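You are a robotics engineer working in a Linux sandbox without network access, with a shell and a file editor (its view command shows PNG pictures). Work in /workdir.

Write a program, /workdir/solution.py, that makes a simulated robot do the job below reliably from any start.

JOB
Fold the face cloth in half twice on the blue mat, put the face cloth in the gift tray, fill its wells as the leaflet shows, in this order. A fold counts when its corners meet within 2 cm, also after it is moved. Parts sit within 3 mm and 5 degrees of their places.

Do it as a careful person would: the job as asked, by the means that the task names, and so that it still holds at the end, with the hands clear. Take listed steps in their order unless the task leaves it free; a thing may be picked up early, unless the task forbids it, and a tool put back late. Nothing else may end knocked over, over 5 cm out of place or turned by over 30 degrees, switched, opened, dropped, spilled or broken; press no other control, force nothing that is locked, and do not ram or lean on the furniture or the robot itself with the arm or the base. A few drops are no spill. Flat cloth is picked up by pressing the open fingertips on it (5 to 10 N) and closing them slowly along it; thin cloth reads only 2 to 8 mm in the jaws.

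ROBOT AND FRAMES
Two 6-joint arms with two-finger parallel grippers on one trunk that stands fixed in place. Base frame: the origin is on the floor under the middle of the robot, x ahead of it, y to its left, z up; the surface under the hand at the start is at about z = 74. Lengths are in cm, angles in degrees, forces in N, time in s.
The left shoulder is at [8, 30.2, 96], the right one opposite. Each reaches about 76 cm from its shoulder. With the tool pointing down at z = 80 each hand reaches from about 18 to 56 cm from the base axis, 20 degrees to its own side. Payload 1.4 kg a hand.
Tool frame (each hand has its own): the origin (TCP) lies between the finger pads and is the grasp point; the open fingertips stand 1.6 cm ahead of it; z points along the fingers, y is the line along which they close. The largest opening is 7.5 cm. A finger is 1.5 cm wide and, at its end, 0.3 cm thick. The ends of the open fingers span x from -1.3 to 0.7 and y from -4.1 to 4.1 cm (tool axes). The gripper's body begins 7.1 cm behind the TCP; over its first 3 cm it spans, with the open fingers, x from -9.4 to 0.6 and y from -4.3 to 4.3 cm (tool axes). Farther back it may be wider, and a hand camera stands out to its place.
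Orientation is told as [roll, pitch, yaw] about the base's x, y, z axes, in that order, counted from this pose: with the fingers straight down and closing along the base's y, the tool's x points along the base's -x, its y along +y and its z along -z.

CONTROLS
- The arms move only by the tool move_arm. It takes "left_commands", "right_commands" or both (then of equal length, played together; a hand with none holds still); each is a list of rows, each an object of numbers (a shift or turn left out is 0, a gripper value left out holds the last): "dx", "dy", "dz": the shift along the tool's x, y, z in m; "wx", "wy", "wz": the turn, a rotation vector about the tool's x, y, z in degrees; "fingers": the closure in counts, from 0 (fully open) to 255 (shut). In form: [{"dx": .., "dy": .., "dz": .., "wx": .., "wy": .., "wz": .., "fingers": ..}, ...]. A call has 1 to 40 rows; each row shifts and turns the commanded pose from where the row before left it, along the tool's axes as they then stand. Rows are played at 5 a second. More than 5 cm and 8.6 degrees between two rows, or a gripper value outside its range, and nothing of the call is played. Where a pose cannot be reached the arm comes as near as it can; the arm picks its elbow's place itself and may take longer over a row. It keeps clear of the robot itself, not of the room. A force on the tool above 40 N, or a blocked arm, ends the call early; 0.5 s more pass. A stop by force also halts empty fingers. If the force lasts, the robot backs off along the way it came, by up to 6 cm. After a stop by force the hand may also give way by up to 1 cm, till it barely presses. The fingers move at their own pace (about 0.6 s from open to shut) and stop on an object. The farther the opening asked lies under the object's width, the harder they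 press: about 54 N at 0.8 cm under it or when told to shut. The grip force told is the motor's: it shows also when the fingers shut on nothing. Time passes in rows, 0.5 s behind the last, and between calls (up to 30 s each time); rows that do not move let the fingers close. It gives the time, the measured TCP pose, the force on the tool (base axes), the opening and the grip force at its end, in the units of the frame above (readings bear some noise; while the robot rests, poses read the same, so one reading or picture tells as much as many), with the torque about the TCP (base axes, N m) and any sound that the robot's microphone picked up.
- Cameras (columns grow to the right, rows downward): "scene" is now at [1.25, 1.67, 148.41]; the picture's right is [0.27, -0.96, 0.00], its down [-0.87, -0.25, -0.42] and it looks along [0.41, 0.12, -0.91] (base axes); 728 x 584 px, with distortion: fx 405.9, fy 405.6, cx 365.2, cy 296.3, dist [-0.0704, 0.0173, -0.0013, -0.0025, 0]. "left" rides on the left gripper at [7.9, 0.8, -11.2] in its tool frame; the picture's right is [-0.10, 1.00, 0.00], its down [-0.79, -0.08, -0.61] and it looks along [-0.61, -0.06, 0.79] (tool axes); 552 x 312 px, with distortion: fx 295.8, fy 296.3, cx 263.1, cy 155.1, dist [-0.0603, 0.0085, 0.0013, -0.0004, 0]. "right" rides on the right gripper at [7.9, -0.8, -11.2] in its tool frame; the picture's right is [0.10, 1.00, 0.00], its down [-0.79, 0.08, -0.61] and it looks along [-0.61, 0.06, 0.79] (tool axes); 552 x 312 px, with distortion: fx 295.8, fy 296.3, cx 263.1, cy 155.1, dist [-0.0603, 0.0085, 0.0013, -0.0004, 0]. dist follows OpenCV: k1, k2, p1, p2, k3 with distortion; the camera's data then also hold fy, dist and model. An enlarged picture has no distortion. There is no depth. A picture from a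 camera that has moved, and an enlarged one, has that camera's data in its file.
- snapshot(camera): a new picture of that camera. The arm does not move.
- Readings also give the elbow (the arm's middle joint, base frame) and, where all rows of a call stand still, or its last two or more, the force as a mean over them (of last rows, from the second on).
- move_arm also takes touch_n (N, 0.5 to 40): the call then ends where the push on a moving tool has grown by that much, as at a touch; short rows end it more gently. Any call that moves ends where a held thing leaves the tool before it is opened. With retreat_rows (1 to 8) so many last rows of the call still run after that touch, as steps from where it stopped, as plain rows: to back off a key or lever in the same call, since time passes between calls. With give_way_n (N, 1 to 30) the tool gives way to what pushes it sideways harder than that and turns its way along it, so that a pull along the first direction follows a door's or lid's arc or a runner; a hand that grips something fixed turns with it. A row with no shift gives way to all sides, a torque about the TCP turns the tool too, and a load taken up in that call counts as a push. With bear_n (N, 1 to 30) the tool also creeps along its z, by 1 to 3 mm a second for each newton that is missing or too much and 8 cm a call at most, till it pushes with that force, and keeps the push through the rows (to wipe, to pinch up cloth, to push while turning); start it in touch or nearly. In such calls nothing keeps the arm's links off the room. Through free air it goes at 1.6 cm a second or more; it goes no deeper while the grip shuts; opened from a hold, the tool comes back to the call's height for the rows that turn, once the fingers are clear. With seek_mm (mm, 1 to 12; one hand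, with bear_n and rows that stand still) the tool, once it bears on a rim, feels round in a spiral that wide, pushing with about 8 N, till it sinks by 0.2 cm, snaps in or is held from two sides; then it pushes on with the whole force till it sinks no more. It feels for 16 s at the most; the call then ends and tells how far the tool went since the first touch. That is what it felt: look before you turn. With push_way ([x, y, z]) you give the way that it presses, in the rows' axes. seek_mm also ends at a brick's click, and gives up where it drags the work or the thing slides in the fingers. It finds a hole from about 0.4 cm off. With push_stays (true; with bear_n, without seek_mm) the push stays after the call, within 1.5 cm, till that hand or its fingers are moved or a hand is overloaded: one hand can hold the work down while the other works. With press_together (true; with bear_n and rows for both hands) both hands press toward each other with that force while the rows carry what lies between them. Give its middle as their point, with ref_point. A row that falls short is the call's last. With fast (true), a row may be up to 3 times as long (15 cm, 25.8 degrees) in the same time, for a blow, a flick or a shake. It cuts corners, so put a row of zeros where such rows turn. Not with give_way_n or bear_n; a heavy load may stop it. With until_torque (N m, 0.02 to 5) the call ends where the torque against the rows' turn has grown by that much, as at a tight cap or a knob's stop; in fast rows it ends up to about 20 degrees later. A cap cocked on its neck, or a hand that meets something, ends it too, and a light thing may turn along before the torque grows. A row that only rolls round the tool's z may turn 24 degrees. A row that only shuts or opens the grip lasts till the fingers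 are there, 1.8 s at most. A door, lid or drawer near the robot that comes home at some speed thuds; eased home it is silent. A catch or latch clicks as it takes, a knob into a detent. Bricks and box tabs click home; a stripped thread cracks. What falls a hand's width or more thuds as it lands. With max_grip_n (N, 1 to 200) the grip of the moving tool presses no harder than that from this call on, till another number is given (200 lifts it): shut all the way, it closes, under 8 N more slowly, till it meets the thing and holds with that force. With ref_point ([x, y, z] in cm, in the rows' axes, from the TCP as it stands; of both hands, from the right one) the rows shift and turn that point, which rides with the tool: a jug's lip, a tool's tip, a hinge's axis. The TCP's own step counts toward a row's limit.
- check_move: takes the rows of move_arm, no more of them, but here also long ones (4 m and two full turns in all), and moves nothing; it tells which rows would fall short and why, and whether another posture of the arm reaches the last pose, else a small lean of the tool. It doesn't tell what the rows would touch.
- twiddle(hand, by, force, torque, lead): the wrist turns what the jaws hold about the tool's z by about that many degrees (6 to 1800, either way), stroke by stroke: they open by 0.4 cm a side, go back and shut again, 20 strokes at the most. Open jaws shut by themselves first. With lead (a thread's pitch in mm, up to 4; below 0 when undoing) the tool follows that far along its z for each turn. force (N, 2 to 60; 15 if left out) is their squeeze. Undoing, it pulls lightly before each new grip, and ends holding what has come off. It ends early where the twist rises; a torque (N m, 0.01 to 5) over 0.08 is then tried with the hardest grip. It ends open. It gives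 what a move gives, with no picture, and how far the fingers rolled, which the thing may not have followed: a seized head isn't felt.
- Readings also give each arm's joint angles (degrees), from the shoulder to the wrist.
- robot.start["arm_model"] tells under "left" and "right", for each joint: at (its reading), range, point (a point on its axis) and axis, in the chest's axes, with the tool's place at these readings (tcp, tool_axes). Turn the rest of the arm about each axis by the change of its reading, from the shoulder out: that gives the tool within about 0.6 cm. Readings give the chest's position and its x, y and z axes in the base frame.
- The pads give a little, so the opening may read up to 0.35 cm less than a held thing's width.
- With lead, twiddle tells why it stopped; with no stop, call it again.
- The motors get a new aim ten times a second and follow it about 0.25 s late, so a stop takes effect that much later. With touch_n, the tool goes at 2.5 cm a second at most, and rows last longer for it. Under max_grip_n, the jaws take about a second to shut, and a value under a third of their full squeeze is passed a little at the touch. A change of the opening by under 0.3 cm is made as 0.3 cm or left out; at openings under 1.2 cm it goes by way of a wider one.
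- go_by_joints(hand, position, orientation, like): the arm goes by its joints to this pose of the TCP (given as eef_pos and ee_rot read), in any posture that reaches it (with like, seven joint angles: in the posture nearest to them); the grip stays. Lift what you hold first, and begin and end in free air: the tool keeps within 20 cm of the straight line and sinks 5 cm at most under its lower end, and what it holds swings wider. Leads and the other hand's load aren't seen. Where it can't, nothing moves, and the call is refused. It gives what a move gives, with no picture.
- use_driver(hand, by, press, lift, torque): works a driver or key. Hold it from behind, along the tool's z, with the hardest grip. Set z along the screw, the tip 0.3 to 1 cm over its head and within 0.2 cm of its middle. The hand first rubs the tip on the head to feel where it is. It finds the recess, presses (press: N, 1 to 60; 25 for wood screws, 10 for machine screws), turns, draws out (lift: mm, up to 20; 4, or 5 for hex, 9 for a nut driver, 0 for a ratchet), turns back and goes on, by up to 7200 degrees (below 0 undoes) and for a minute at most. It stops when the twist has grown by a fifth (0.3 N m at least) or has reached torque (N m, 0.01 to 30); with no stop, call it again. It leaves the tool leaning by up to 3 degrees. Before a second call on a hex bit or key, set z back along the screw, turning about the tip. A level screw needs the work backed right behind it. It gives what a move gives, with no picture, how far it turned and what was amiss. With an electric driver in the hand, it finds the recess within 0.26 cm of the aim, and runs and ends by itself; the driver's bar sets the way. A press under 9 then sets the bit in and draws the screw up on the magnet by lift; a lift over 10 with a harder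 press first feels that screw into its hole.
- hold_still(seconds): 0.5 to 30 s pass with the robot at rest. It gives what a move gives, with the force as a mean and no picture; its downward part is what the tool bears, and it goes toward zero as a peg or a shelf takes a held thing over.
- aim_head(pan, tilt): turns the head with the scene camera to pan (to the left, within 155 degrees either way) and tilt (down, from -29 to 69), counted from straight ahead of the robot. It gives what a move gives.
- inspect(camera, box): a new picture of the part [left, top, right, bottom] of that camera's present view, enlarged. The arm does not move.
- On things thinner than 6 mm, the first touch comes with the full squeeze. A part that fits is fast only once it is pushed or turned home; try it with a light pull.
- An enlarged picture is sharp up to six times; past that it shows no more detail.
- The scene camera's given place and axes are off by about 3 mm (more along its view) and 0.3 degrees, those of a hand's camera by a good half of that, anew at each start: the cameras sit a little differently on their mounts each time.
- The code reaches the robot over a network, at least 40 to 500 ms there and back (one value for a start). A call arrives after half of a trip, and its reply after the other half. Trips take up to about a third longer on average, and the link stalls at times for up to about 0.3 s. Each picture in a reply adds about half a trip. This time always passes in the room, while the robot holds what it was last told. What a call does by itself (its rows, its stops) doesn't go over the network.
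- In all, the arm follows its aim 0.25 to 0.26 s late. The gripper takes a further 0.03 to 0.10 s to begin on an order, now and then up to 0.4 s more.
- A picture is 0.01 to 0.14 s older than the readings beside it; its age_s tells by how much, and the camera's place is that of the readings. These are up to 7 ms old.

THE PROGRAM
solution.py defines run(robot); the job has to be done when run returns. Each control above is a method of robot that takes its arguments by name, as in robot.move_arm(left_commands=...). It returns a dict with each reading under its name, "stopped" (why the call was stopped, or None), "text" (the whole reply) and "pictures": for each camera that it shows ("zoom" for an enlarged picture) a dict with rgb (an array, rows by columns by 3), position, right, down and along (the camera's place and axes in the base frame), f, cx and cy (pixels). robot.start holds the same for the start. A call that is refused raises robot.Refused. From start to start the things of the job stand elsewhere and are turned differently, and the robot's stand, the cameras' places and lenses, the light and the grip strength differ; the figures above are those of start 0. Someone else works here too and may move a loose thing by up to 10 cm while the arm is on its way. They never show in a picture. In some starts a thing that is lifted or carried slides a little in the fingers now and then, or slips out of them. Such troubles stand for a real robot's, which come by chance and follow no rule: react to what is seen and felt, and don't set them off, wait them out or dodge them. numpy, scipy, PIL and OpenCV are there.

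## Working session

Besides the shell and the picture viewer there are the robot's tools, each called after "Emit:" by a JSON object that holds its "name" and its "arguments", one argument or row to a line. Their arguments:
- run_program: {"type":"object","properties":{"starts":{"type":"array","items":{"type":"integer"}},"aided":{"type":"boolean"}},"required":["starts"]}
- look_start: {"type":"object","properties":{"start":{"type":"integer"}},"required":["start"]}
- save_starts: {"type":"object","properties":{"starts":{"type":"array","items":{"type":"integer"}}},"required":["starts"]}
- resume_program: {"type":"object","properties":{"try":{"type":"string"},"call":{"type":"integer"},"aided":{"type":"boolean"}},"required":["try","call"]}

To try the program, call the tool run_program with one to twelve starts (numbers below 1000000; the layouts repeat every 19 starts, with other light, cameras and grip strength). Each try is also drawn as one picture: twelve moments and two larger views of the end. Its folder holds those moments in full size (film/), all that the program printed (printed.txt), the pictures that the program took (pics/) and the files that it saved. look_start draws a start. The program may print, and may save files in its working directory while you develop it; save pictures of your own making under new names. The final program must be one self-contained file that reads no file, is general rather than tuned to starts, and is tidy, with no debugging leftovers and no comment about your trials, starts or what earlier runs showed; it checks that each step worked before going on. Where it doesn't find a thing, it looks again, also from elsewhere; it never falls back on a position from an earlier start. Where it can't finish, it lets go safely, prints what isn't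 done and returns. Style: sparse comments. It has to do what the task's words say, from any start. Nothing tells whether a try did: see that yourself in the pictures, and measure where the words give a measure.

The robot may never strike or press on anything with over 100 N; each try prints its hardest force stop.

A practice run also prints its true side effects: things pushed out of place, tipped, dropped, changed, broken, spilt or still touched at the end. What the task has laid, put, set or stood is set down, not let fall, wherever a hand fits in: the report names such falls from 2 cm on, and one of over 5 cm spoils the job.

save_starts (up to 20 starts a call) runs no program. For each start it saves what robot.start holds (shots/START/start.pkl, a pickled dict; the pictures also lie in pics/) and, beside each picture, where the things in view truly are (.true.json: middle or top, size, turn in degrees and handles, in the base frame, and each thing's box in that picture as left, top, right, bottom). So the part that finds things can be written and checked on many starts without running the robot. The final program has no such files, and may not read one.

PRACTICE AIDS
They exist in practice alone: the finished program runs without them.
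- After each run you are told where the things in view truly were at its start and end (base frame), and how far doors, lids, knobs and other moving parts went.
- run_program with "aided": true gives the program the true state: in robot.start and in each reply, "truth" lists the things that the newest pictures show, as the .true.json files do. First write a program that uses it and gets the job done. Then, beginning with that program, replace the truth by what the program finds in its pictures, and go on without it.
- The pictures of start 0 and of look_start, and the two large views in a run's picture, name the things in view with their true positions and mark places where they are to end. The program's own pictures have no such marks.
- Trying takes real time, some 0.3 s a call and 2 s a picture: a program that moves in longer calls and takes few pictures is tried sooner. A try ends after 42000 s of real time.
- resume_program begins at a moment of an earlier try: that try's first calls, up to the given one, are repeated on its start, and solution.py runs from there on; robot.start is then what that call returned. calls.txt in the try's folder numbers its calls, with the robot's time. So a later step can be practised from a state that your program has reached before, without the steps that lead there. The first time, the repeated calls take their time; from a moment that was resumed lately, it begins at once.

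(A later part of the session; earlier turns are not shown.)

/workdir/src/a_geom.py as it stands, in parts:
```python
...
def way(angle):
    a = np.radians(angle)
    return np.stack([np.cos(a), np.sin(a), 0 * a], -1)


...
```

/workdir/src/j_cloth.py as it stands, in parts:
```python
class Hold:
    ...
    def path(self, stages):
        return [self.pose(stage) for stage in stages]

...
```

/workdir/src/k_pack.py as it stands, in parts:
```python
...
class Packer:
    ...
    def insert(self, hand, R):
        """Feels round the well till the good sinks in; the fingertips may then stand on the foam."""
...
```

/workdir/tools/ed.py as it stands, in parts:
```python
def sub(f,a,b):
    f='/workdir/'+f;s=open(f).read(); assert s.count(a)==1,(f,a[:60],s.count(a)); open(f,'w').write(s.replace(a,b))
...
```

```bash
cd /workdir; wc -l src/*.py; cat src/j_cloth.py
```

```text
   136 src/a_geom.py
    86 src/b_kin.py
   187 src/c_motion.py
   223 src/d_wood.py
    50 src/e_colour.py
   304 src/f_goods.py
   160 src/g_clothsee.py
    77 src/h_room.py
   259 src/i_worker.py
   494 src/j_cloth.py
   352 src/k_pack.py
    17 src/z_run.py
  2345 total


class Hold:
    """A hand at a point of the cloth's edge, or at many. A stage is: run in from that point, height, tip, opening."""

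    def __init__(self, hand, flip, lean, edge, inward, floor=MAT_Z):
        self.hand, self.flip, self.lean = hand, flip, lean
        self.edge, self.inward = at(edge, floor), inward

    def moved(self, edge, inward, floor=MAT_Z):
        return Hold(self.hand, self.flip, self.lean, edge, inward, floor)

    def pose(self, stage):
        R = tipped(self.inward + 90 * self.flip, self.lean, self.inward, stage[2])
        p = self.edge + way(self.inward) * stage[0] + UP * stage[1] - R @ FINGERTIP
        return p, np.broadcast_to(R, p.shape + (3,))

    def path(self, stages):
        return [self.pose(stage) for stage in stages]

    def ease(self, room, stages):
        ease = np.full(self.edge.shape[:-1] or 1, 1.8)
        for stage in stages:
            p, R = self.pose(stage)
            left = ease > 0
            if left.any():
                ease[left] = np.minimum(ease[left], room.ease(self.hand, p.reshape(-1, 3)[left], R.reshape(-1, 3, 3)[left], stage[3]))
        return ease


class Pinch:
    """The inner finger stands on the cloth at this depth, and the outer one slides in from beside the edge."""

    def __init__(self, depth, tip, press, least):
        self.depth, self.tip, self.press, self.least = depth, tip, press, least
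        self.opening = (depth + 0.9) / way(tip)[0]
        self.stages = [self.stage(self.opening), self.stage(0.4, 4)]

    def stage(self, opening, lift=0):
        half = way(self.tip) * opening / 2
        return self.depth - half[0], 0.1 + abs(half[1]) + lift, self.tip, opening


class Ridge:
    """Both fingers stand on the folded cloth at this depth from its corner, and draw up a ridge along its diagonal."""
    depth, opening, press, least = 5.7, 7.5, 9, 1.1

    def stage(self, opening, lift=0):
        return self.depth, 1.1 + lift, 0, opening


class Folder:
    """Spreads the cloth, folds it twice and puts it in the tray."""
    CORNER, STACK = Pinch(3.2, 0, 7, 0.15), Ridge()
    # Pinches for the two-layered end, with the outer finger ever lower, and the openings that tell of both layers.
    ENDS = [(Pinch(4.3, tip, 9, 0.58), wanted) for tip, wanted in ((4, (0.55, 1.2)), (7, (0.55, 1.2)), (9, (0.55, 7.5)), (7, (0.0, 7.5)))]
    INSET, STRIPE, END_FROM_EDGE, END_RUN = 2.0, 11.25, (4.3, 4.35), {1: 0.15, -1: -0.3}
    # The second fold draws the outer layer in, so the first lays the inner one a little aside and slack.
    ASIDE, SLACK, END_AIM = 1.4, 0.8, (-0.3, 0.8)
    HANG = [(2, 16.5, 25, 0.4)] + [(-4, 27.9, 25, 0.4)] * 4
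    LAY = [(-3, 25.4, 25, 0.4), (3.5, 21.4, 25, 0.4), (15.5, 9.4, 25, 0.4)]
    BACK = [(12, 9.5, 25, 0.4), (7, 5.8, 25, 0.4), (2.8, 2.6, 25, 0.4)]
    DROP = [(2.4, 1.8, 25, 3.0), (-0.3, 5.2, 17, 3.0), (-1.3, 8.6, 0, 3.0)]
    END_UP = [(7, 4.3, 0, 0.8)]
    END_OVER = [(-13.5, 8.5, -10, 0.8), (-7.1, 6.5, -25, 0.8)]
    END_DOWN = [(-3.9, 4, -25, 0.8), (-4.25, 4, -25, 0.8)]
    END_DROP = [(-3.85, 3, -25, 4.3), (-2.5, 3.5, 0, 4.3), (0.6, 4.1, 20, 4.3), (3.6, 4.6, 20, 4.3), (3.9, 8.5, 10, 4.3)]
    STACK_UPS = [[(5.7, 3.1, 0, 1.5), (12.7, 10.1, 0.6 * tip, 1.5), (12.7, 17.7, tip, 1.5)] for tip in (0, -25, 25)]

    def __init__(self, worker):
        self.worker, self.room = worker, worker.room
        self.ahead, self.side, self.seen, self.weave = 0.0, 1, None, None
        self.done, self.tried = 0, []
        self.ways, self.ridge_ways = (list(product(worker.hands, flips, (0, 15, 30, -15))) for flips in ((1, -1), (0, 2)))

    def mask(self, view, area, in_tray=False):
        w = self.worker
        hidden = cover(view, [w.board.box()] + [w.tray.box()] * (not in_tray) + [f.solid() for f in w.found.values()], 2)
        shown = cover(view, [at(area, MAT_Z)]) & cover(view, [at(w.mat_area, MAT_Z)]) & ~(hidden | w.robot_in(view))
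        return cloth_mask(view, w.mat, shown, in_tray)

    def outline(self, round_about=None, levels=(CLOTH_TOP,), in_tray=False):
        """The cloth's outline, from an enlarged picture of that area or of where it is found."""
        w = self.worker
        if round_about is None:
            view = w.snap()
            self.seen = self.mask(view, rectangle(((w.back - w.mat_front) / 2, 55), ((w.back + w.mat_front) / 2, 15)))
            round_about = outline_of(view, self.seen)
            if not len(round_about):
                raise Mishap('the cloth is not to be seen')
        low, high = round_about[:, :2].min(0) - 3, round_about[:, :2].max(0) + 3
        low[0] = max(low[0], w.mat_front + 0.3)
        area = rectangle((high - low) / 2, (high + low) / 2)
        view = w.zoom(w.view, at(area, MAT_Z + 1))
        return outline_of(view, self.mask(view, area, in_tray), levels)

    def quad(self, layers, length):
        """The corners of the folded cloth, if it lies square with about that length."""
        quad = quad_of(self.outline(levels=CLOTH_TOP + np.array([0, 0.8 * (layers - 1)])), self.ahead)
        if quad is None or abs(dist(quad, np.roll(quad, -1, 0)) - [CLOTH_SIDE / 2, length] * 2).max() > 2.6:
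            raise Mishap('the folded cloth does not lie square')
        self.ahead = heading(quad[2] - quad[1]) - 90
        return quad

    def unmoved(self):
        """Whether what shows of the cloth's rim is where it was seen."""
        w, view = self.worker, self.worker.snap()
        cloth, mat = cloth_and_mat(view, w.mat)
        clear = w.robot_in(view) == 0
        inside = clear & ndi.binary_erosion(self.seen, iterations=3)
        return (mat > np.maximum(cloth, 0.4))[inside].sum() < 30 + 0.03 * inside.sum()

    def edge_seen(self, hand, ends, out, height):
        """How far out from these two points the hand's camera sees the cloth's edge, or None."""
        view = self.worker.snap(hand)
        shown = self.worker.fingers_in(view, hand) == 0
        cloth = warm_share(view, shown & (cover(view, [np.vstack([ends - 3.2 * out, ends + 4.2 * out])]) > 0))
        return edge_offsets(view, cloth * shown, (1 - cloth) * shown, ends[:, :2], out, MAT_Z + height, 3.2)

    def sighted(self, hold):
        """The hold, moved onto the cloth's edge as the hand's own camera sees it."""
        out = -way(hold.inward)
        offsets = self.edge_seen(hold.hand, hold.edge + np.cross(UP, out) * [[-1.8], [1.8]], out, 0.5)
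        if offsets is None:
            return hold
        if abs(offsets.mean()) > 2.2:
            raise Mishap('the edge of the cloth is not where it was')
        return hold.moved(hold.edge + out * offsets.mean(), hold.inward)

    def slide(self, hold, stages, openings, shift=0.0, **options):
        """Moves the hand in step with its fingers, which are quicker by a row."""
        poses = hold.path(stages[1:] + stages[-1:] * 2)
        self.worker.move({hold.hand: [(p + shift, R, opening) for (p, R), opening in zip(poses, np.r_[openings, openings[-1]])]}, **options)

    def pinch(self, hold, pinch):
        w, hand = self.worker, hold.hand
        above, R = hold.pose(pinch.stage(pinch.opening))
        w.go(hand, above + UP * 1.3)
        w.settle([hand])
        push = dict(bear_n=pinch.press, push_way=(R.T @ -UP).tolist())
        w.stay(hand, 7, may_stop=True, **dict(push, bear_n=3.0))
        w.stay(hand, 7, may_stop=True, **push)
        miss, openings = hand.p - above, np.linspace(pinch.opening, 0, 9)
        self.slide(hold, [pinch.stage(a) for a in openings], openings, miss, may_stop=True, max_grip_n=200, **push)
        if hand.opening > 1.4 or hand.grip < 5:
            w.jaws([hand], 0)
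        caught = hand.opening
        w.go(hand, hand.p + UP * 1.5)
        return caught > pinch.least and hand.opening > 0.15

    def put_back(self, hold, pinch):
        openings, lift = np.linspace(0.8, pinch.opening, 6), 0.5 if hold.hand.opening > 0.15 else 4
        self.worker.move({hold.hand: hold.path([pinch.stage(0.8, lift)])})
        self.slide(hold, [pinch.stage(a, lift) for a in openings], openings, may_stop=True)
        self.worker.move({hold.hand: hold.path([pinch.stage(pinch.opening, 4)])}, step=2)

    def approach(self, holds, pinch):
        w = self.worker
        for hold in holds:
            w.jaws([hold.hand], pinch.opening)
            w.travel(hold.hand, *hold.pose(pinch.stage(pinch.opening, 4)))
        if not self.unmoved():
            raise Mishap('the cloth was moved')
        if w.tray_moved():
            raise Mishap('the tray was moved')

    def grasp(self, holds, pinch, tries=1, wanted=(0.0, 7.5)):
        """Pinches the cloth, and puts it back if the fingers do not hold the wanted thickness."""
        self.approach(holds, pinch)
        for hold in holds:
            for _ in range(tries):
                hold = self.sighted(hold)
                if self.pinch(hold, pinch) and wanted[0] < hold.hand.opening < wanted[1]:
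                    break
                self.put_back(hold, pinch)
            else:
                raise Mishap('the %s fingers did not catch the cloth well' % hold.hand.name)

    def carry(self, holds, stages, step=1.5):
        self.worker.move({hold.hand: hold.path(stages) for hold in holds}, step=step)
        if any(hold.hand.opening < 0.15 for hold in holds):
            raise Mishap('the cloth slipped from the fingers')

    def hanging(self, hands):
        """A solid round the cloth that hangs from these hands."""
        spread = 5 if len(hands) > 1 else 8
        below = [hand.p + grid((-spread, spread), (-spread, spread), (0, MAT_Z - hand.p[2])) for hand in hands]
        return [np.vstack(below)]

    def let_go(self, holds, stages):
        w, hands = self.worker, [hold.hand for hold in holds]
        self.carry(holds, stages[:1])
        w.jaws(hands, stages[0][3])
        self.carry(holds, stages[1:], 2)
        w.park(*hands)

    def corner_hold(self, hand, flip, lean, corner, yaw, side):
        """A hand on the edge that leaves the corner with that heading; side is 1 at the edge's left end."""
        return Hold(hand, flip, lean, corner + way(yaw)[..., :2] * self.INSET, yaw - 90 * side)

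    def corner_holds(self, ends):
        """For the right and the left hand, the ways to hold its end of an edge."""
        return [[self.corner_hold(hand, hand.side, lean, *end, hand.side) for lean in leans]
                for hand, end, leans in zip(self.worker.hands[::-1], ends, ((20, 30, 10, 38), (10, 20, 0, 30)))]

    def apart(self, *holds):
        """The gap between the two hands as they pinch."""
        one, other = (Room.BALLS[:, :3] @ R.T + p for p, R in (hold.pose(self.CORNER.stage(0.4)) for hold in holds))
        return (dist(one[:, None], other) - Room.BALLS[:, 3:] - Room.BALLS[:, 3]).min()

    def plan_corners(self, pairs):
        """Holds for both hands on one of these pairs of corners, or None."""
        for right, left in pairs:
            ways = self.corner_holds([(right.p, right.ahead), (left.p, left.behind)])
            ways = [[(hold.ease(self.room, self.CORNER.stages)[0], i, hold) for i, hold in enumerate(some)] for some in ways]
            fit, holds = max(((min(one, other, self.apart(a, b) - 1.5, 1.0) - (i + j) / 50, [a, b])
                              for (one, i, a), (other, j, b) in product(*ways)), key=lambda option: option[0])
            if fit > 0.45:
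                return holds

    def gaps(self, rims):
        return np.minimum(self.room.gap(rims, far=5.0), rims[..., 0].min(-1) - self.worker.mat_front + 1)

    def drags(self, outline, held, other, side):
        """Ways to drag one corner till its edge is taut: how well both hands then get at that edge, the hold, and where it ends."""
        goals = held.p + grid(np.arange(-20, 21, 2), np.arange(-20, 21, 2))
        goals = goals[dist(goals, other.p) > (25 if other.flaw < 2.2 else 32)]
        if held.flaw > 3.5 or not len(goals):
            return
        trails = goals + unit(other.p - goals) * np.minimum(dist(goals, other.p), 26.5)[:, None]
        rim, yaws = outline[::8], heading(trails - goals)
        share = (dist(rim, other.p) / (dist(rim, other.p) + dist(rim, held.p)))[:, None]
        swept = rim + share * (goals - held.p)[:, None] + (1 - share) * (trails - other.p)[:, None]
        value = np.minimum(self.gaps(at(swept, MAT_Z)), 3.5) / 2 - dist(goals, held.p) / 15 - held.flaw / 5
        ways = self.corner_holds([(goals, yaws), (trails, yaws + 180)][::-side])
        value += np.min([np.max([hold.ease(self.room, self.CORNER.stages) for hold in some], 0) for some in ways], 0).clip(-3, 1.3)
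        some, yaw = np.argsort(-value)[:25], held.behind if side > 0 else held.ahead
        for how in self.ways:
            hold, there = self.corner_hold(*how, held.p, yaw, side), self.corner_hold(*how, goals[some], yaws[some], side)
            ease = np.minimum(hold.ease(self.room, self.CORNER.stages), there.ease(self.room, self.DROP)).clip(max=1.0)
            total = value[some] + ease + 5 * (ease > 0.3) - abs(hold.lean) / 100 - abs(wrap(yaws[some] - yaw)) / 150
            best = total.argmax()
            if ease[best] > 0:
                yield total[best], hold, hold.moved(there.edge[best], there.inward[best])

    def plan_drag(self, outline, pairs):
        """Where no two corners show on one edge, a corner's edge is drawn out of the heap."""
        edges = [(pair[k], pair[1 - k], 2 * k - 1) for pair in pairs[:1] for k in (0, 1)]
        edges = edges or [(corner, Corner(outline, round((corner.run - side * CLOTH_SIDE) / 0.2)), side)
                          for corner in corners_of(outline)[:3] for side in (1, -1)]
        drags = [drag for edge in edges for drag in self.drags(outline, *edge)]
        if not drags:
            raise Mishap('no corner of the cloth is in reach')
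        return max(drags, key=lambda drag: drag[0])[1:]

    def free_corners(self):
        """Holds on two corners of one edge; the cloth is dragged by one corner until there are such."""
        for _ in range(4):
            outline = self.outline()
            pairs = corner_pairs(outline)
            holds = self.plan_corners(pairs)
            if holds:
                return holds
            hold, there = self.plan_drag(outline, pairs)
            self.grasp([hold], self.CORNER, 2)
            self.carry([there], self.BACK[-1:])
            self.let_go([there], self.DROP)
        raise Mishap('two corners of the cloth could not be got at')

    def edge_hold(self, hand, lean, origin, ahead, slack=0.0):
        """A hand at its end of the edge that has its middle at origin; the more it leans, the lower its corner hangs."""
        place = origin + way(ahead + 90)[..., :2] * hand.side * ((CLOTH_SIDE - slack) / 2 - self.INSET)
        return Hold(hand, -hand.side, lean, place, ahead, MAT_Z + lean / 30)

    def tray_holds(self, hold):
        """The four ways to lay the cloth, held at its open corner, in the tray."""
        tray = self.worker.tray
        inward = tray.pose[2] + 45 + 90 * np.arange(4)
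        return hold.moved(tray.world(Tray.COMPARTMENT) - way(inward) * 10, inward, MAT_Z + Tray.FLOOR)

    def plan_spread(self, holds):
        """Where to lay the cloth out so that all later steps are in reach: its near edge's middle, heading, leans, and the end to fold over."""
        w, room = self.worker, self.room
        x = grid(np.arange(max(27, w.mat_front + 4.5), 39, 1.5), np.arange(-2, 38, 0.75), np.arange(-18, 19, 6))
        rim = along(rectangle((8.5, CLOTH_SIDE / 2), (8.5, 0)), 1.5)[0]
        gaps = self.gaps(at(x[:, None, :2], MAT_Z) + at(rim, 0) @ turn(UP, x[:, 2]).swapaxes(1, 2))
        x, gaps = (a[gaps > min(1.5, gaps.max() - 0.5)] for a in (x, gaps))
        leans, stages = (10, 20, 30), [self.HANG[-1], self.LAY[-1]] + self.DROP
        first = np.array([[self.edge_hold(hold.hand, lean, x[:, :2], x[:, 2]).ease(room, stages) - abs(lean - hold.lean) / 40
                           for lean in leans] for hold in holds])
        keep = np.argsort(-first.max(1).min(0) - np.minimum(gaps, 3.5) / 2)[:300]
        x, gaps, first, scores = x[keep], gaps[keep], first[..., keep], []
        for side in (1, -1):
            def end(side, run):
                return x[:, :2] + (way(x[:, 2]) * run + way(x[:, 2] + 90) * side * CLOTH_SIDE / 2)[:, :2], x[:, 2] - 90 * side
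            second = [self.second_ease(Hold(*how, *end(side, 4.5)), end(-side, 4.5)[0]) for how in self.ways]
            third = [self.stack_ease(Hold(*how, end(-side, 0)[0], x[:, 2] + 45 * side)).max(0) for how in self.ridge_ways]
            ease = np.array([*first.max(1), np.max(second, 0), np.max(third, 0)])
            scores.append(ease.min(0) + 0.1 * ease.sum(0) + np.minimum(gaps, 3.5) / 2 - abs(x[:, 2]) / 60 - x[:, 0] / 60 + 0.15 * side)
        other, best = np.unravel_index(np.argmax(scores), np.shape(scores))
        return x[best, :2], x[best, 2], [leans[e[:, best].argmax()] for e in first], 1 - 2 * other

    def fold_once(self):
        """Hangs the cloth by two corners, lays over half of it down, and brings those corners back onto the other two."""
        w, holds = self.worker, self.free_corners()
        origin, ahead, leans, self.side = self.plan_spread(holds)
        hands = [hold.hand for hold in holds]

        def edge(slack=0.0):
            return [self.edge_hold(hand, lean, origin, ahead, slack) for hand, lean in zip(hands, leans)]
        self.grasp(holds, self.CORNER, 3)
        self.carry(holds, [self.CORNER.stage(0.4, 6.5)], 2.5)
        w.settle(hands, 0.3, 1)
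        self.carry(edge(), self.HANG, 2.5)
        if w.tray_moved(self.hanging(hands)):
            origin, ahead, leans, self.side = self.plan_spread(holds)
            self.carry(edge(), self.HANG[1:], 2.5)
        for again in range(3):
            if again:
                self.carry(edge(), self.LAY[1::-1] + self.HANG[1:], 2.5)
            self.carry(edge(), self.LAY)
            corners = self.laid_corners(origin, ahead)
            if corners is not None:
                break
        else:
            raise Mishap('the cloth did not lie out flat')
        self.ahead, shifts = heading(corners[1] - corners[0]) - 90, np.zeros(2)
        self.weave = Weave(w.look, corners[::self.side][1], self.inwards(-self.side))
        for enough in (0.5, 0.6, np.inf):
            origin = corners.mean(0) + (way(self.ahead) * shifts.mean() - way(self.ahead + 90) * self.side * self.ASIDE)[:2]
            ahead = self.ahead + np.degrees((shifts[0] - shifts[1]) / CLOTH_SIDE)
            self.carry(edge(self.SLACK), self.BACK)
            w.settle(hands, 0.2, 2)
            leads = self.corner_leads(corners)
            if leads is None or abs(leads).max() < enough:
                break
            self.carry(edge(self.SLACK), self.BACK[1::-1])
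            shifts = (shifts - 0.8 * leads).clip(-1.3, 1.3)
        self.let_go(edge(self.SLACK), self.DROP)

    def laid_corners(self, origin, ahead):
        """The right and the left corner that lie on the mat; None unless a straight edge runs between them."""
        outline = self.outline(origin + rectangle((5, 15), (2, 0)) @ turn(UP, ahead)[:2, :2].T)
        found = [corner for corner in corners_of(outline) if corner.flaw < 3]
        ends = [origin + way(ahead + 90 * side)[:2] * CLOTH_SIDE / 2 for side in (-1, 1)]
        corners = np.array([min((corner.p for corner in found), key=lambda p: dist(p, end), default=origin) for end in ends])
        if dist(corners, ends).max() < 6 and abs(dist(*corners) - CLOTH_SIDE) < 1.3:
            run, off = ((outline - corners.mean(0)) @ turn(UP, heading(corners[1] - corners[0]))[:2, :2]).T
            if np.ptp(off[(abs(run) < 12.5) & (off > -4)]) < 0.85:
                return corners

    def corner_leads(self, corners):
        """How far the two held corners would come to lie ahead of these, told by the stripe on the top layer."""
        w, out = self.worker, way(self.ahead)
        view = w.zoom(w.view, [at(corners, MAT_Z) + out * run for run in (-3, 17)])
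        shares = colour_shares(view, w.mat)
        return edge_offsets(view, shares['cream'] + shares['white'], shares['purple'], corners + out[:2] * self.STRIPE, out, MAT_Z + 2)

    def second_ease(self, hold, goal):
        ease = np.minimum(hold.ease(self.room, self.ENDS[0][0].stages), hold.moved(goal, hold.inward).ease(self.room, self.END_OVER + self.END_DROP))
        return ease.clip(max=1.3) - (hold.lean / 30) ** 2 - 0.3 * (hold.lean < 0)

    def choose(self, ways, edge, inward, score):
        """The best hold at this point of an edge; one that has failed before counts for less."""
        how = max(ways, key=lambda how: score(Hold(*how, edge, inward)) - 0.15 * self.tried.count(how))
        self.tried.append(how)
        return Hold(*how, edge, inward)

    def onto_end(self, hold, corner):
        """The hold, moved onto the end that lies at this corner as the hand's own camera sees it."""
        out = way(hold.inward)
        offsets = self.edge_seen(hold.hand, at(corner, MAT_Z) + way(self.ahead) * [[0.5], [11]], out, 1.2)
        run = (at(corner, MAT_Z) - hold.edge) @ out + (-0.3 if offsets is None else offsets[0])
        bunched = 1.5 * max(0, hold.hand.opening - 0.72)
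        return hold.moved(hold.edge + out * (run + self.END_RUN[self.side] + bunched), hold.inward)

    def inwards(self, side):
        """The cloth's axes from its right (1) or left (-1) near corner."""
        return np.array([way(self.ahead), way(self.ahead + 90 * side)])[:, :2]

    def lay_end(self, hold, corner):
        """Lowers the held end, and does so anew with a shift while the cloth's pattern shows that it would miss this corner."""
        w, axes, shift, stages = self.worker, self.inwards(self.side), np.zeros(2), self.END_DOWN
        for enough, creep in ((0.17, 0.45), (0.22, 0), (0.3, 0), (np.inf, 0)):
            there = hold.moved(hold.edge[:2] + shift @ axes, hold.inward)
            self.carry([there], stages)
            w.settle([hold.hand], 0.15, 2)
            offset = self.weave.offset(w.look, corner, axes, MAT_Z + 2.8)
            if offset is None:
                break
            change = ((self.END_AIM - offset) * [0.4, 1] - shift * [0.45, 0]) @ [[1, 0.45], [0, 1]]
            if abs(change).max() < enough:
                break
            shift, stages = (shift + change - [0, creep]).clip(-1.5, 1.5), self.END_OVER[::-1] + self.END_OVER[1:] + self.END_DOWN
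        return there

    def fold_twice(self):
        """Brings one end over onto the other."""
        quad = self.quad(2, CLOTH_SIDE)
        near, far = quad[[0, 3]][::-self.side], quad[[1, 2]][::-self.side]
        start, goal = near + unit(far - near) * np.c_[list(self.END_FROM_EDGE)]
        hold = self.choose(self.ways, start, self.ahead - 90 * self.side, lambda hold: self.second_ease(hold, goal)[0] + 0.1 * hold.flip * self.side)
        pinch, wanted = self.ENDS[min(len(self.tried), len(self.ENDS)) - 1]
        self.grasp([hold], pinch, wanted=wanted)
        self.carry([hold], self.END_UP)
        over = hold.moved(goal, hold.inward)
        self.carry([over], self.END_OVER)
        self.let_go([self.lay_end(self.onto_end(over, near[1]), near[1])], self.END_DROP)

    def lift_eases(self, hold):
        """The ease of each way to lift the folded cloth at this hold, or to lay it down there."""
        low = hold.ease(self.room, [self.STACK.stage(7.5, 0.7)]).clip(max=1.2)
        return np.array([np.minimum(low, hold.ease(self.room, up[1:])) - 0.15 * (up[1][2] != 0) for up in self.STACK_UPS])

    def stack_up(self, hold):
        return self.STACK_UPS[self.lift_eases(hold).argmax()]

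    def stack_ease(self, hold):
        here, there = self.lift_eases(hold).max(0), self.lift_eases(self.tray_holds(hold)).max(0)[:, None]
        return np.minimum(here, there) + 0.1 * (here + there - 2.4) - abs(hold.lean) / 60

    def smooth_out(self, hold):
        """Sets the ridge down and spreads it with the fingers, so that the layers go back as they came."""
        w, hand = self.worker, hold.hand
        w.go(hand, *hold.pose(self.STACK.stage(1.5, 2)))
        w.settle([hand], 0.2, 1)
        p, R = hold.pose(self.STACK.stage(1.5, 0.5))
        push = dict(bear_n=4.5, push_way=(R.T @ -UP).tolist(), may_stop=True)
        w.go(hand, p, step=1.2)
        w.stay(hand, 5, **push)
        w.move({hand: [(hand.p, R, opening) for opening in np.linspace(hand.opening, 7.5, 8)]}, **push)
        w.go(hand, p + UP * 7, step=2)

    def to_tray(self):
        """Lifts the folded cloth near its open corner and drags it down into the tray."""
        w, quad = self.worker, self.quad(4, CLOTH_SIDE / 2)
        corner, inward = quad[[0, 3][::self.side][0]] + [0.2, 0.6] @ self.inwards(self.side), self.ahead + 45 * self.side

        def scores(hold):
            return self.stack_ease(hold)[:, 0] - abs(wrap(self.tray_holds(hold).inward - inward)) / 600
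        hold = self.choose(self.ridge_ways, corner, inward, lambda hold: scores(hold).max())
        hand = hold.hand
        self.approach([hold], self.STACK)
        if not self.pinch(hold, self.STACK):
            self.smooth_out(hold)
            raise Mishap('the fingers did not catch all layers')
        self.carry([hold], self.stack_up(hold), 1.8)
        w.settle([hand], 0.3, 1)
        for _ in range(4):
            there, best = self.tray_holds(hold), scores(hold).argmax()
            over = hold.moved(there.edge[best], there.inward[best], there.edge[best, 2])
            up = self.stack_up(over)
            above = over.pose(up[-1])
            w.move({hand: list(zip(*hand.kin.arc(hand.aim, above, 4))) + [above] * 3}, step=2.5)
            if not w.tray_moved(self.hanging([hand])):
                self.carry([over], up[1::-1])
                if not w.tray_moved(self.hanging([hand])):
                    break
                self.carry([over], up[1:])
        with suppress(Mishap):
            self.smooth_out(over)
        self.back_off()

    def check_in_tray(self):
        w = self.worker
        area = w.tray.world(at(rectangle((9.5, 9.5), Tray.COMPARTMENT[:2]), 0))
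        outline = self.outline(area, CLOTH_TOP + Tray.FLOOR + np.array([0, 2.4]), True)
        if len(outline) < 150 or outside_by(area[:, :2], outline).max() > 1.5:
            raise Mishap('the cloth does not lie in the tray')
        w.cloth_packed = True

    def back_off(self):
        """Lays down what the hands hold of the cloth, and takes them away."""
        w = self.worker
        for hand in w.hands:
            hand.resync()
        holding = [hand for hand in w.hands if hand.width == 0 and hand.opening > 0.15]
        if holding:
            drops = [max(0, hand.p[2] - MAT_Z - 7) for hand in holding]
            w.move({hand: [(hand.p + drop * (way(self.ahead) / 2 - UP), hand.R)] for hand, drop in zip(holding, drops)}, 1.5, may_stop=True)
        away = [hand for hand in w.hands if not w.parked(hand)]
        if away:
            w.jaws(away, 4.0, may_stop=True)
            w.move({hand: [(at(hand.p, max(hand.p[2], MAT_Z + 12)), hand.R)] for hand in away}, 2, may_stop=True)
        for hand in away:
            w.park(hand)

    def step(self):
        self.worker.survey()
        (self.fold_once, self.fold_twice, self.to_tray, self.check_in_tray)[self.done]()
        self.done, self.tried = self.done + 1, []

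    def fold_and_pack(self):
        persist(self.step, self.back_off, lambda: self.done == 4, 11)
```

```bash
cd /workdir; cp -r src old/src_045; cat tools/ed.py; python3 - <<'E'
import sys; sys.path.insert(0,'tools')
from ed import *
f='src/j_cloth.py'
sub(f,"depth, opening, press, least = 5.7, 7.5, 9, 1.1","depth, opening, press, least = 5.5, 7.5, 12, 1.2")
sub(f,"{1: 0.15, -1: -0.3}","{1: -0.25, -1: -0.7}")
sub(f,"ASIDE, SLACK, END_AIM = 1.4, 0.8, (-0.3, 0.8)","ASIDE, SLACK, END_AIM = 1.2, 0.6, (-0.3, 1.2)")
sub(f,"[[(5.7, 3.1, 0, 1.5), (12.7, 10.1, 0.6 * tip, 1.5), (12.7, 17.7, tip, 1.5)]","[[(5.5, 3.1, 0, 1.5), (12.5, 10.1, 0.6 * tip, 1.5), (12.5, 17.7, tip, 1.5)]")
sub(f,"way(inward) * 10, inward","way(inward) * 8.7, inward")
sub(f,"+ [0.2, 0.6] @ self.inwards","+ [0.3, 1.2] @ self.inwards")
E
cat src/k_pack.py src/z_run.py
```

```text
def sub(f,a,b):
    f='/workdir/'+f;s=open(f).read(); assert s.count(a)==1,(f,a[:60],s.count(a)); open(f,'w').write(s.replace(a,b))
def between(f,a,b,new):
    """replace from a up to (not including) b; b None = end"""
    f='/workdir/'+f;s=open(f).read(); assert s.count(a)==1,(f,a,s.count(a)); i=s.index(a);j=s.index(b,i+1) if b else len(s); open(f,'w').write(s[:i]+new+s[j:])


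PAD = np.array([-0.3, 0.0, 0.9])
YAWS = np.arange(0.0, 360.0, 15.0)


class Grip:
    """The fingers on a good that lies level with these axes; p and R are the good's pose in the tool's axes."""

    def __init__(self, good, axes, yaw, lean):
        self.good, self.yaw, self.lean = good, yaw, lean
        self.R = grip_axes(yaw, lean).T @ axes
        self.p = PAD - self.R[:, 2] * good.handle * (1 if turns_left(axes) < 2 else -1)
        self.width = good.extent(self.R[1])
        self.opening = min(self.width + 1.8, 7.5)
        self.cost = abs(lean - 10) / 100 + self.width / 20

    @property
    def points(self):
        return self.good.corners @ self.R.T + self.p

    def tool(self, p, R):
        """The tool's pose when the good has this one."""
        R = R @ self.R.T
        return p - R @ self.p, R

    def leans(self):
        """The leans at which the good can be set down, each with its axes there at no yaw."""
        leans = [lean for lean in self.lean + np.array([0, -90, 90]) if abs(lean) < 65]
        return [(lean, self.good.levelled(grip_axes(0, lean) @ self.R)) for lean in leans]


def grips_on(good, axes):
    upright = abs(axes[2, 2]) > 0.9
    yaws = YAWS if good.round and upright else heading(axes[:, 0 if upright else 2]) + 90 * np.arange(4)
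    leans = (range(-20, 41, 10), range(-45, 51, 5), range(-40, 41, 10))[turns_left(axes)]
    grips = [Grip(good, axes, yaw, lean) for yaw in yaws for lean in leans]
    return [grip for grip in grips if grip.width < 6.8 and (good.name != 'brush' or abs(grip.R[1, 2]) < 0.5 or not upright)]


class Planner:
    """Chooses a good's next move: into its well, or to a spot on the mat from which it gets nearer to that."""
    ENOUGH = 0.25

    def __init__(self, worker, good, failed=()):
        self.worker, self.room, self.good, self.failed, self.known = worker, worker.room, good, failed, {}
        spots = at(grid(np.arange(max(26, worker.mat_front + 6), 49, 3.0), np.arange(-12, 46, 3.0)), MAT_Z)
        gaps = self.room.gap(spots[:, None], but=[good.name], far=9.0)
        costs = dist(spots[:, :2], (34, 8)) / 40 - gaps / 6
        chosen = np.argsort(costs)[:36]
        chosen = chosen[gaps[chosen] > min(5.5, gaps.max() - 0.5)]
        self.spots, self.costs = spots[chosen], (costs[chosen] - costs.min()) / 2

    def ease(self, hand, p, R, opening, back):
        return np.minimum(*(self.room.ease(hand, q, R, opening, [self.good.name]) for q in (p, p + back))).clip(max=1.0)

    def at_pick(self, hand, grips, found):
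        p, R = map(np.array, zip(*(grip.tool(found.p, found.R) for grip in grips)))
        ease = np.zeros(len(grips))
        for opening in {grip.opening for grip in grips}:
            some = np.array([grip.opening == opening for grip in grips])
            ease[some] = self.ease(hand, p[some] + UP * 0.2, R[some], opening, -Packer.HOVER * R[some, :, 2])
        return ease - abs(R[:, 2, 1]) / 2

    def on_mat(self, hand, grip, lean, axes):
        """For each spot and yaw of the tool, how well the good is set down or picked up there."""
        height = self.good.extent(axes[2]) / 2 - (grip_axes(0, lean) @ grip.p)[2]
        key = hand, lean, round(height, 1)
            p, R = np.repeat(self.spots + UP * height, len(YAWS), 0), np.tile(grip_axes(YAWS, lean), (len(self.spots), 1, 1))
            self.known[key] = self.ease(hand, p + UP * 0.2, R, 7.0, -Packer.HOVER * R[..., 2]).reshape(-1, len(YAWS))

    def at_well(self, hand, grip):
        """How well the good goes into its well in this grip, and its best axes there."""
        seat, axes = seated(self.good, self.worker.tray), grip.leans()[0][1]
        yaws = YAWS if self.good.round else heading(seat.R[:, 0]) - heading(axes[:, 0]) + np.array([0, 180])
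        key = hand, grip.lean, grip.width, self.good.round or round(yaws[0]) % 360
            p, R = grip.tool(seat.p, turn(UP, yaws) @ axes)
            ease = np.minimum(self.ease(hand, p + UP * 0.7, R, grip.width + 0.8, 3.5 * UP) + 0.3, hand.margin(p, R) / 8)
            self.known[key] = ease.clip(max=1.0) + np.minimum(hand.margin(p, R), 40) / 400 - 0.1
        return self.known[key].max(), turn(UP, yaws[self.known[key].argmax()]) @ axes

    def onward(self, axes):
        """For each spot and each turn of the good there, how well its next step forward can be done."""
        key = tuple((axes[:, 2] if self.good.round else axes.ravel()).round().astype(int))
            best = np.full((len(self.spots), len(YAWS)), -1.0)
            for hand, grip in product(self.worker.hands, grips_on(self.good, axes)):
                goals = [self.on_mat(hand, grip, *down).max() for down in grip.leans() if turns_left(down[1]) < turns_left(axes)]
                goal = self.at_well(hand, grip)[0] if turns_left(axes) == 0 else max(goals, default=0)
                if goal > 0:
                    here = np.roll(self.on_mat(hand, grip, grip.lean, axes), -round(grip.yaw / 15), 1)
                    best = np.maximum(best, np.minimum(here, goal) - grip.cost / 2)
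            self.known[key] = best

    def moves(self, hand, grip, pick, direct):
        """Where the good can go in this grip: value, fit, hand, grip, place and axes; no place means its well."""
        turns = turns_left(grip.leans()[0][1])
        if direct and turns == 0:
            ease, axes = self.at_well(hand, grip)
            fit = min(pick, ease)
            yield fit + 0.1 * (pick + ease) + 3 * (fit > 2 * self.ENOUGH) - grip.cost, fit, hand, grip, None, axes
        for lean, axes in grip.leans():
            if turns_left(axes) <= turns:
                fit = np.minimum(pick, self.on_mat(hand, grip, lean, axes))
                value = fit + np.minimum(self.onward(axes), 0.8) - self.costs[:, None] - abs(wrap(YAWS - grip.yaw)) / 900 - grip.cost - 1
                value += (fit > self.ENOUGH) * (turns - turns_left(axes)) * 1.5
                i, j = np.unravel_index(value.argmax(), value.shape)
                yield value[i, j], fit[i, j], hand, grip, self.spots[i] + UP * self.good.extent(axes[2]) / 2, turn(UP, YAWS[j]) @ axes

    def choose(self, moves):
        def worth(move):
            value, _, hand, grip = move[:4]
            return value - 0.3 * sum(hand is h and grip.width == g.width and abs(grip.lean - g.lean) <= 10 for h, g in self.failed)
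        moves = [move for move in moves if move[1] > 0.05]
        if not moves:
            raise Mishap('the %s is out of reach' % self.good.name)
        self.best = max(moves, key=worth)
        return self.best[2:]

    def plan(self, found):
        level = self.good.levelled(found.R)
        grips, flat = grips_on(self.good, level), tilt_of(found.R @ level.T) < 6
        return self.choose(move for hand in self.worker.hands for grip, pick in zip(grips, self.at_pick(hand, grips, found))
                           if pick > 0 for move in self.moves(hand, grip, pick, flat))


class Packer:
    """Takes the goods to their wells."""
    HOVER = 6.0
    ASIDE = {'left': (15, 30, 88.5), 'right': (-25, 30, 88.5)}
    DEPTH = Tray.FOAM - Tray.FLOOR
    # Where a good is tried, in mm ahead and aside; the hand's camera is least sure along its view.
    FEELERS = ((0, 0), (-2.5, 0), (2.5, 0), (-1, 2), (-1, -2), (-5, 0), (5, 0), (1.5, 2), (1.5, -2), (-3.5, 2), (-3.5, -2),
               (4, 2), (4, -2))

    def __init__(self, worker):
        self.worker, self.room, self.failed = worker, worker.room, []

    def fit_from(self, hand, view, found, spread, blurs):
        """The good's pose in a picture of the hand's camera; the spread is told up, across and along the view."""
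        w, ray = self.worker, unit(found.p - view.pos)
        sight, across = Sight(view, w.mat, found.p, w.fingers_in(view, hand), faint=0.1), unit(np.cross(ray, hand.R[:, 0]))
        return free_fit(sight, found, np.c_[np.cross(across, ray), across, ray], np.array(spread), blurs + FINE)

    def pick(self, hand, grip, found):
        w = self.worker
        p, R = grip.tool(found.p, found.R)
        w.jaws([hand], grip.opening)
        w.travel(hand, p - R[:, 2] * self.HOVER, R)
        seen = found
        for back, spread, blurs in ((3.5, 0.65, COARSE), (1.8, 0.25, ())):
            view, before = w.snap(hand), seen
            seen = self.fit_from(hand, view, before, [spread] * 3 + [1.5] * 3, blurs)
            self.note('pick', hand, view, seen, before)
            if seen.score < 0.55 or dist(seen.p, before.p) > 4.5 * spread:
                raise Mishap('the %s is not where it was' % found.good.name)
            p = grip.tool(seen.p, found.R)[0]
            w.go(hand, p - R[:, 2] * back, R, step=2)
            w.settle([hand], 0.15, 1)
        w.go(hand, p, step=1)
        w.settle([hand], 0.15, 2)
        w.jaws([hand], 0, max_grip_n=30 if found.good.round else 48)
        if abs(hand.opening + 0.1 - grip.width) > 0.5:
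            raise Mishap('the fingers did not close on the %s' % found.good.name)
        grip.p = grip.p + hand.R.T @ (p - hand.p) * [1, 0, 1]
        hand.load = grip
        w.lose(found.good, p)

    def note(self, *a):
        pass

    def feel(self, hand, view):
        """Finds how the good sits in the fingers."""
        grip = hand.load
        held = Found(grip.good, hand.p + hand.R @ grip.p, hand.R @ grip.R)
        seen = self.fit_from(hand, view, held, (0.2, 0.08, 0.15, 0.2, 0.4, 0.3), ())
        self.note('feel', hand, view, seen, held)
        grip.p, grip.R = hand.R.T @ (seen.p - hand.p), hand.R.T @ seen.R
        return seen

    def bear(self, hand, force, rows, **options):
        self.worker.stay(hand, rows, bear_n=force, push_way=(hand.R.T @ -UP).tolist(), **options)

    def release(self, hand, spare):
        w, width = self.worker, hand.load.width
        w.jaws([hand], min(width + spare, 7.5))
        hand.load = None
        hand.resync()
        w.go(hand, hand.p - unit(hand.R[:, 2] - UP) * self.HOVER, step=2)

    def set_down(self, hand, p, R):
        w, grip = self.worker, hand.load
        w.travel(hand, *grip.tool(p + UP * 1.5, R))
        self.feel(hand, w.snap(hand))
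        w.go(hand, *grip.tool(p + UP * 0.4, R), step=1)
        w.settle([hand], 0.2, 1)
        self.bear(hand, 4, 6)
        found = Found(grip.good, at(hand.p + hand.R @ grip.p, p[2]), R)
        self.release(hand, 1.8)
        w.place(found)

    def sight_well(self, hand, R):
        """Brings the good over its well; gives the tool's pose with the good seated, as the hand's camera sees both."""
        w, grip = self.worker, hand.load
        seat, drift = seated(grip.good, w.tray).p, np.zeros(6)
        w.travel(hand, *grip.tool(seat + UP * (self.DEPTH + 2.8), R))
        for prior, height in (((0.6, 0.4), 1.4), ((0.25, 0.15), 0.6)):
            view = w.snap(hand)
            held = self.feel(hand, view)
            hidden = cover(view.shifted(drift), w.others(grip.good) + w.cloth_solid(w.tray), 4)
            hidden |= w.fingers_in(view, hand) | cover(view, [held.solid()], 2)
            placed = place_camera(view.shifted(drift), w.tray, hidden, prior)
            if placed is None:
                raise Mishap('the tray is not where it was')
            drift = drift + placed[0]
            back = from_rotvec(-drift[:3])
            goal = Found(grip.good, view.pos + back @ (seat - view.pos - drift[3:]), back @ R)
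            self.note('well', hand, view, goal, held)
            p, axes = grip.tool(goal.p, goal.R)
            self.lower(hand, p + UP * (self.DEPTH + height), axes)
        return p, axes

    def lower(self, hand, p, R):
        """The joints' friction acts alike only on the way down, so each correction comes from above."""
        hand.resync()
        self.worker.move({hand: [(p + UP * 0.7, R), (p, R)]}, step=0.5)
        if dist(hand.p, p) > 1.5:
            raise Mishap('the well is out of reach')

    def try_well(self, hand, p, R, rim):
        """Lets the good down at this pose of the tool; gives how far above that it comes to rest."""
        for _ in range(4):
            if dist(hand.p[:2], p[:2]) < 0.08 and hand.p[2] > p[2] + rim + 0.2:
                break
            self.lower(hand, p + UP * (rim + 0.6), R)
        self.bear(hand, 5, 8)
        return hand.p[2] - p[2]

    def insert(self, hand, R):
        """Feels round the well till the good sinks in; the fingertips may then stand on the foam."""
        p, R = self.sight_well(hand, R)
        shortfall = MAT_Z + Tray.FOAM - (finger_points(hand.opening) @ R.T + p)[:, 2].min()
        if shortfall > 0.5:
            raise Mishap('the %s is held too low' % hand.load.good.name)
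        sunk, heights = 0.45 + np.clip(shortfall + 0.1, 0, 0.3), [self.DEPTH]
        for shift in at(self.FEELERS, 0) / 10 @ turn(UP, heading(-R[:, 0])).T:
            rim = np.median(heights)
            heights.append(self.try_well(hand, p + shift, R, rim))
            if heights[-1] < max(sunk, rim - 0.85):
                return self.release(hand, 0.8)
        raise Mishap('the %s did not go into its well' % hand.load.good.name)

    def check_seated(self, good):
        """Looks whether the good stands in its well; if not, it counts as loose again."""
        w, seat = self.worker, seated(good, self.worker.tray)
        nearer = [solid for solid in w.others(good) if dist(solid.mean(0), w.view.pos) < dist(seat.p, w.view.pos)]
        sight = w.sight(w.zoom(w.view, seat.solid(), 12), seat.p, nearer + w.cloth_solid(w.tray), MAT_Z + Tray.FOAM)
        inside, over = (free_fit(sight, one, seat.R, np.array([0.1, 0.1, 0.03, 0.5, 0.5, 1.5]), FINE) for one in (seat, seat.flipped()))
        amiss = free_fit(sight, seat, seat.R, np.array([0.5, 0.5, 0.5, 8, 8, 8]), COARSE + FINE)
        self.note('seat', None, sight.view, inside, amiss)
        self.note('seat', None, sight.view, over, amiss)
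        w.packed = [other for other in w.packed if other is not good]
        upside_down = over.score > inside.score - 0.05 and dist(over.p, seat.p) < min(0.3, dist(inside.p, seat.p) - 0.12)
        upside_down = upside_down or sight.reads_upside_down(inside)
        if upside_down or inside.score < max(1.18, amiss.score - 0.2) or dist(inside.p, seat.p) > 0.36:
            w.lose(good, seat.p)
            if upside_down or amiss.score > 0.9:
                w.place(over if upside_down else amiss)
            raise Mishap('the %s does not sit in its well' % good.name)
        w.packed.append(good)
        w.place(seat)

    def onward(self, hand, direct):
        planner = Planner(self.worker, hand.load.good)
        return planner.choose(planner.moves(hand, hand.load, 1.0, direct))[2:]

    def deliver(self, hand, p, R):
        w, grip = self.worker, hand.load
        if p is not None:
            self.set_down(hand, p, R)
            return w.park(hand)
        self.failed.append((hand, grip))
        self.insert(hand, R)
        w.park(hand)
        w.find_tray()
        self.check_seated(grip.good)

    def step(self, good):
        """Makes the good's next move. One that did not go in is set down for a new grip, unless the tray was moved."""
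        w = self.worker
        for hand in w.hands:
            if hand.load:
                return self.deliver(hand, *self.onward(hand, w.tray_moved()))
        w.survey()
        if good.name not in w.found:
            raise Mishap('the %s is not to be seen' % good.name)
        found = w.close_look(w.found[good.name])
        if dist(found.p, seated(good, w.tray).p) < 0.4 and tilt_of(found.R) < 8:
            return w.packed.append(good)
        try:
            hand, grip, p, R = Planner(w, good, self.failed).plan(found)
            self.failed.append((hand, grip))
            self.pick(hand, grip, found)
            self.failed.pop()
        except Mishap:
            w.doubt(found)
            raise
        self.deliver(hand, p, R)

    def back_off(self):
        """Gets the hands out of the way after a mishap; a good that is still held goes aside, out of the tray's sight line."""
        w = self.worker
        for hand in w.hands:
            hand.resync()
            if hand.load and hand.opening > hand.load.width - 0.6:
                w.go(hand, hand.p + UP * 3)
                w.travel(hand, *hand.kin.pose(np.r_[self.ASIDE[hand.name], hand.kin.polar(hand.p, hand.R)[3:]]))
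            elif not w.parked(hand):
                if hand.load:
                    w.lose(hand.load.good, hand.p)
                hand.load = None
                w.jaws([hand], min(7.5, hand.opening + 1.5), may_stop=True)
                w.go(hand, hand.p - unit(hand.R[:, 2] - UP) * self.HOVER, step=2, may_stop=True)
                w.park(hand)

    def pack(self, good):
        self.failed = []
        persist(lambda: self.step(good), self.back_off, lambda: good in self.worker.packed, 14)

    def fill_wells(self):
        """Packs the goods in order, and looks at them all once more at the end."""
        w = self.worker
        for _ in range(3):
            for good in w.goods:
                if good not in w.packed:
                    self.pack(good)
            for good in w.goods[:-1]:
                with suppress(Mishap):
                    self.check_seated(good)
            if len(w.packed) == len(w.goods):
                return
        raise Mishap('the goods do not stay in their wells')

    def put_away(self):
        """Sets a good that is still held down on the mat."""
        for hand in self.worker.hands:
            if hand.load:
                self.set_down(hand, *self.onward(hand, False))


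def run(robot):
    worker = Worker(robot)
    folder, packer = Folder(worker), Packer(worker)
    try:
        worker.get_ready()
        folder.fold_and_pack()
        packer.fill_wells()
        print('The cloth is folded and in the tray, and the wells are filled.')
    except (Mishap, robot.Refused) as mishap:
        left = ['first fold', 'second fold'][folder.done:] + ['cloth into the tray'] * (not worker.cloth_packed)
        left += ['%s into its well' % good.name for good in worker.goods if good not in worker.packed]
        print('Stopped, as %s. Not done: %s.' % (mishap, ', '.join(left)))
        for tidy in (packer.put_away, packer.back_off):
            with suppress(Mishap, robot.Refused):
                tidy()
```

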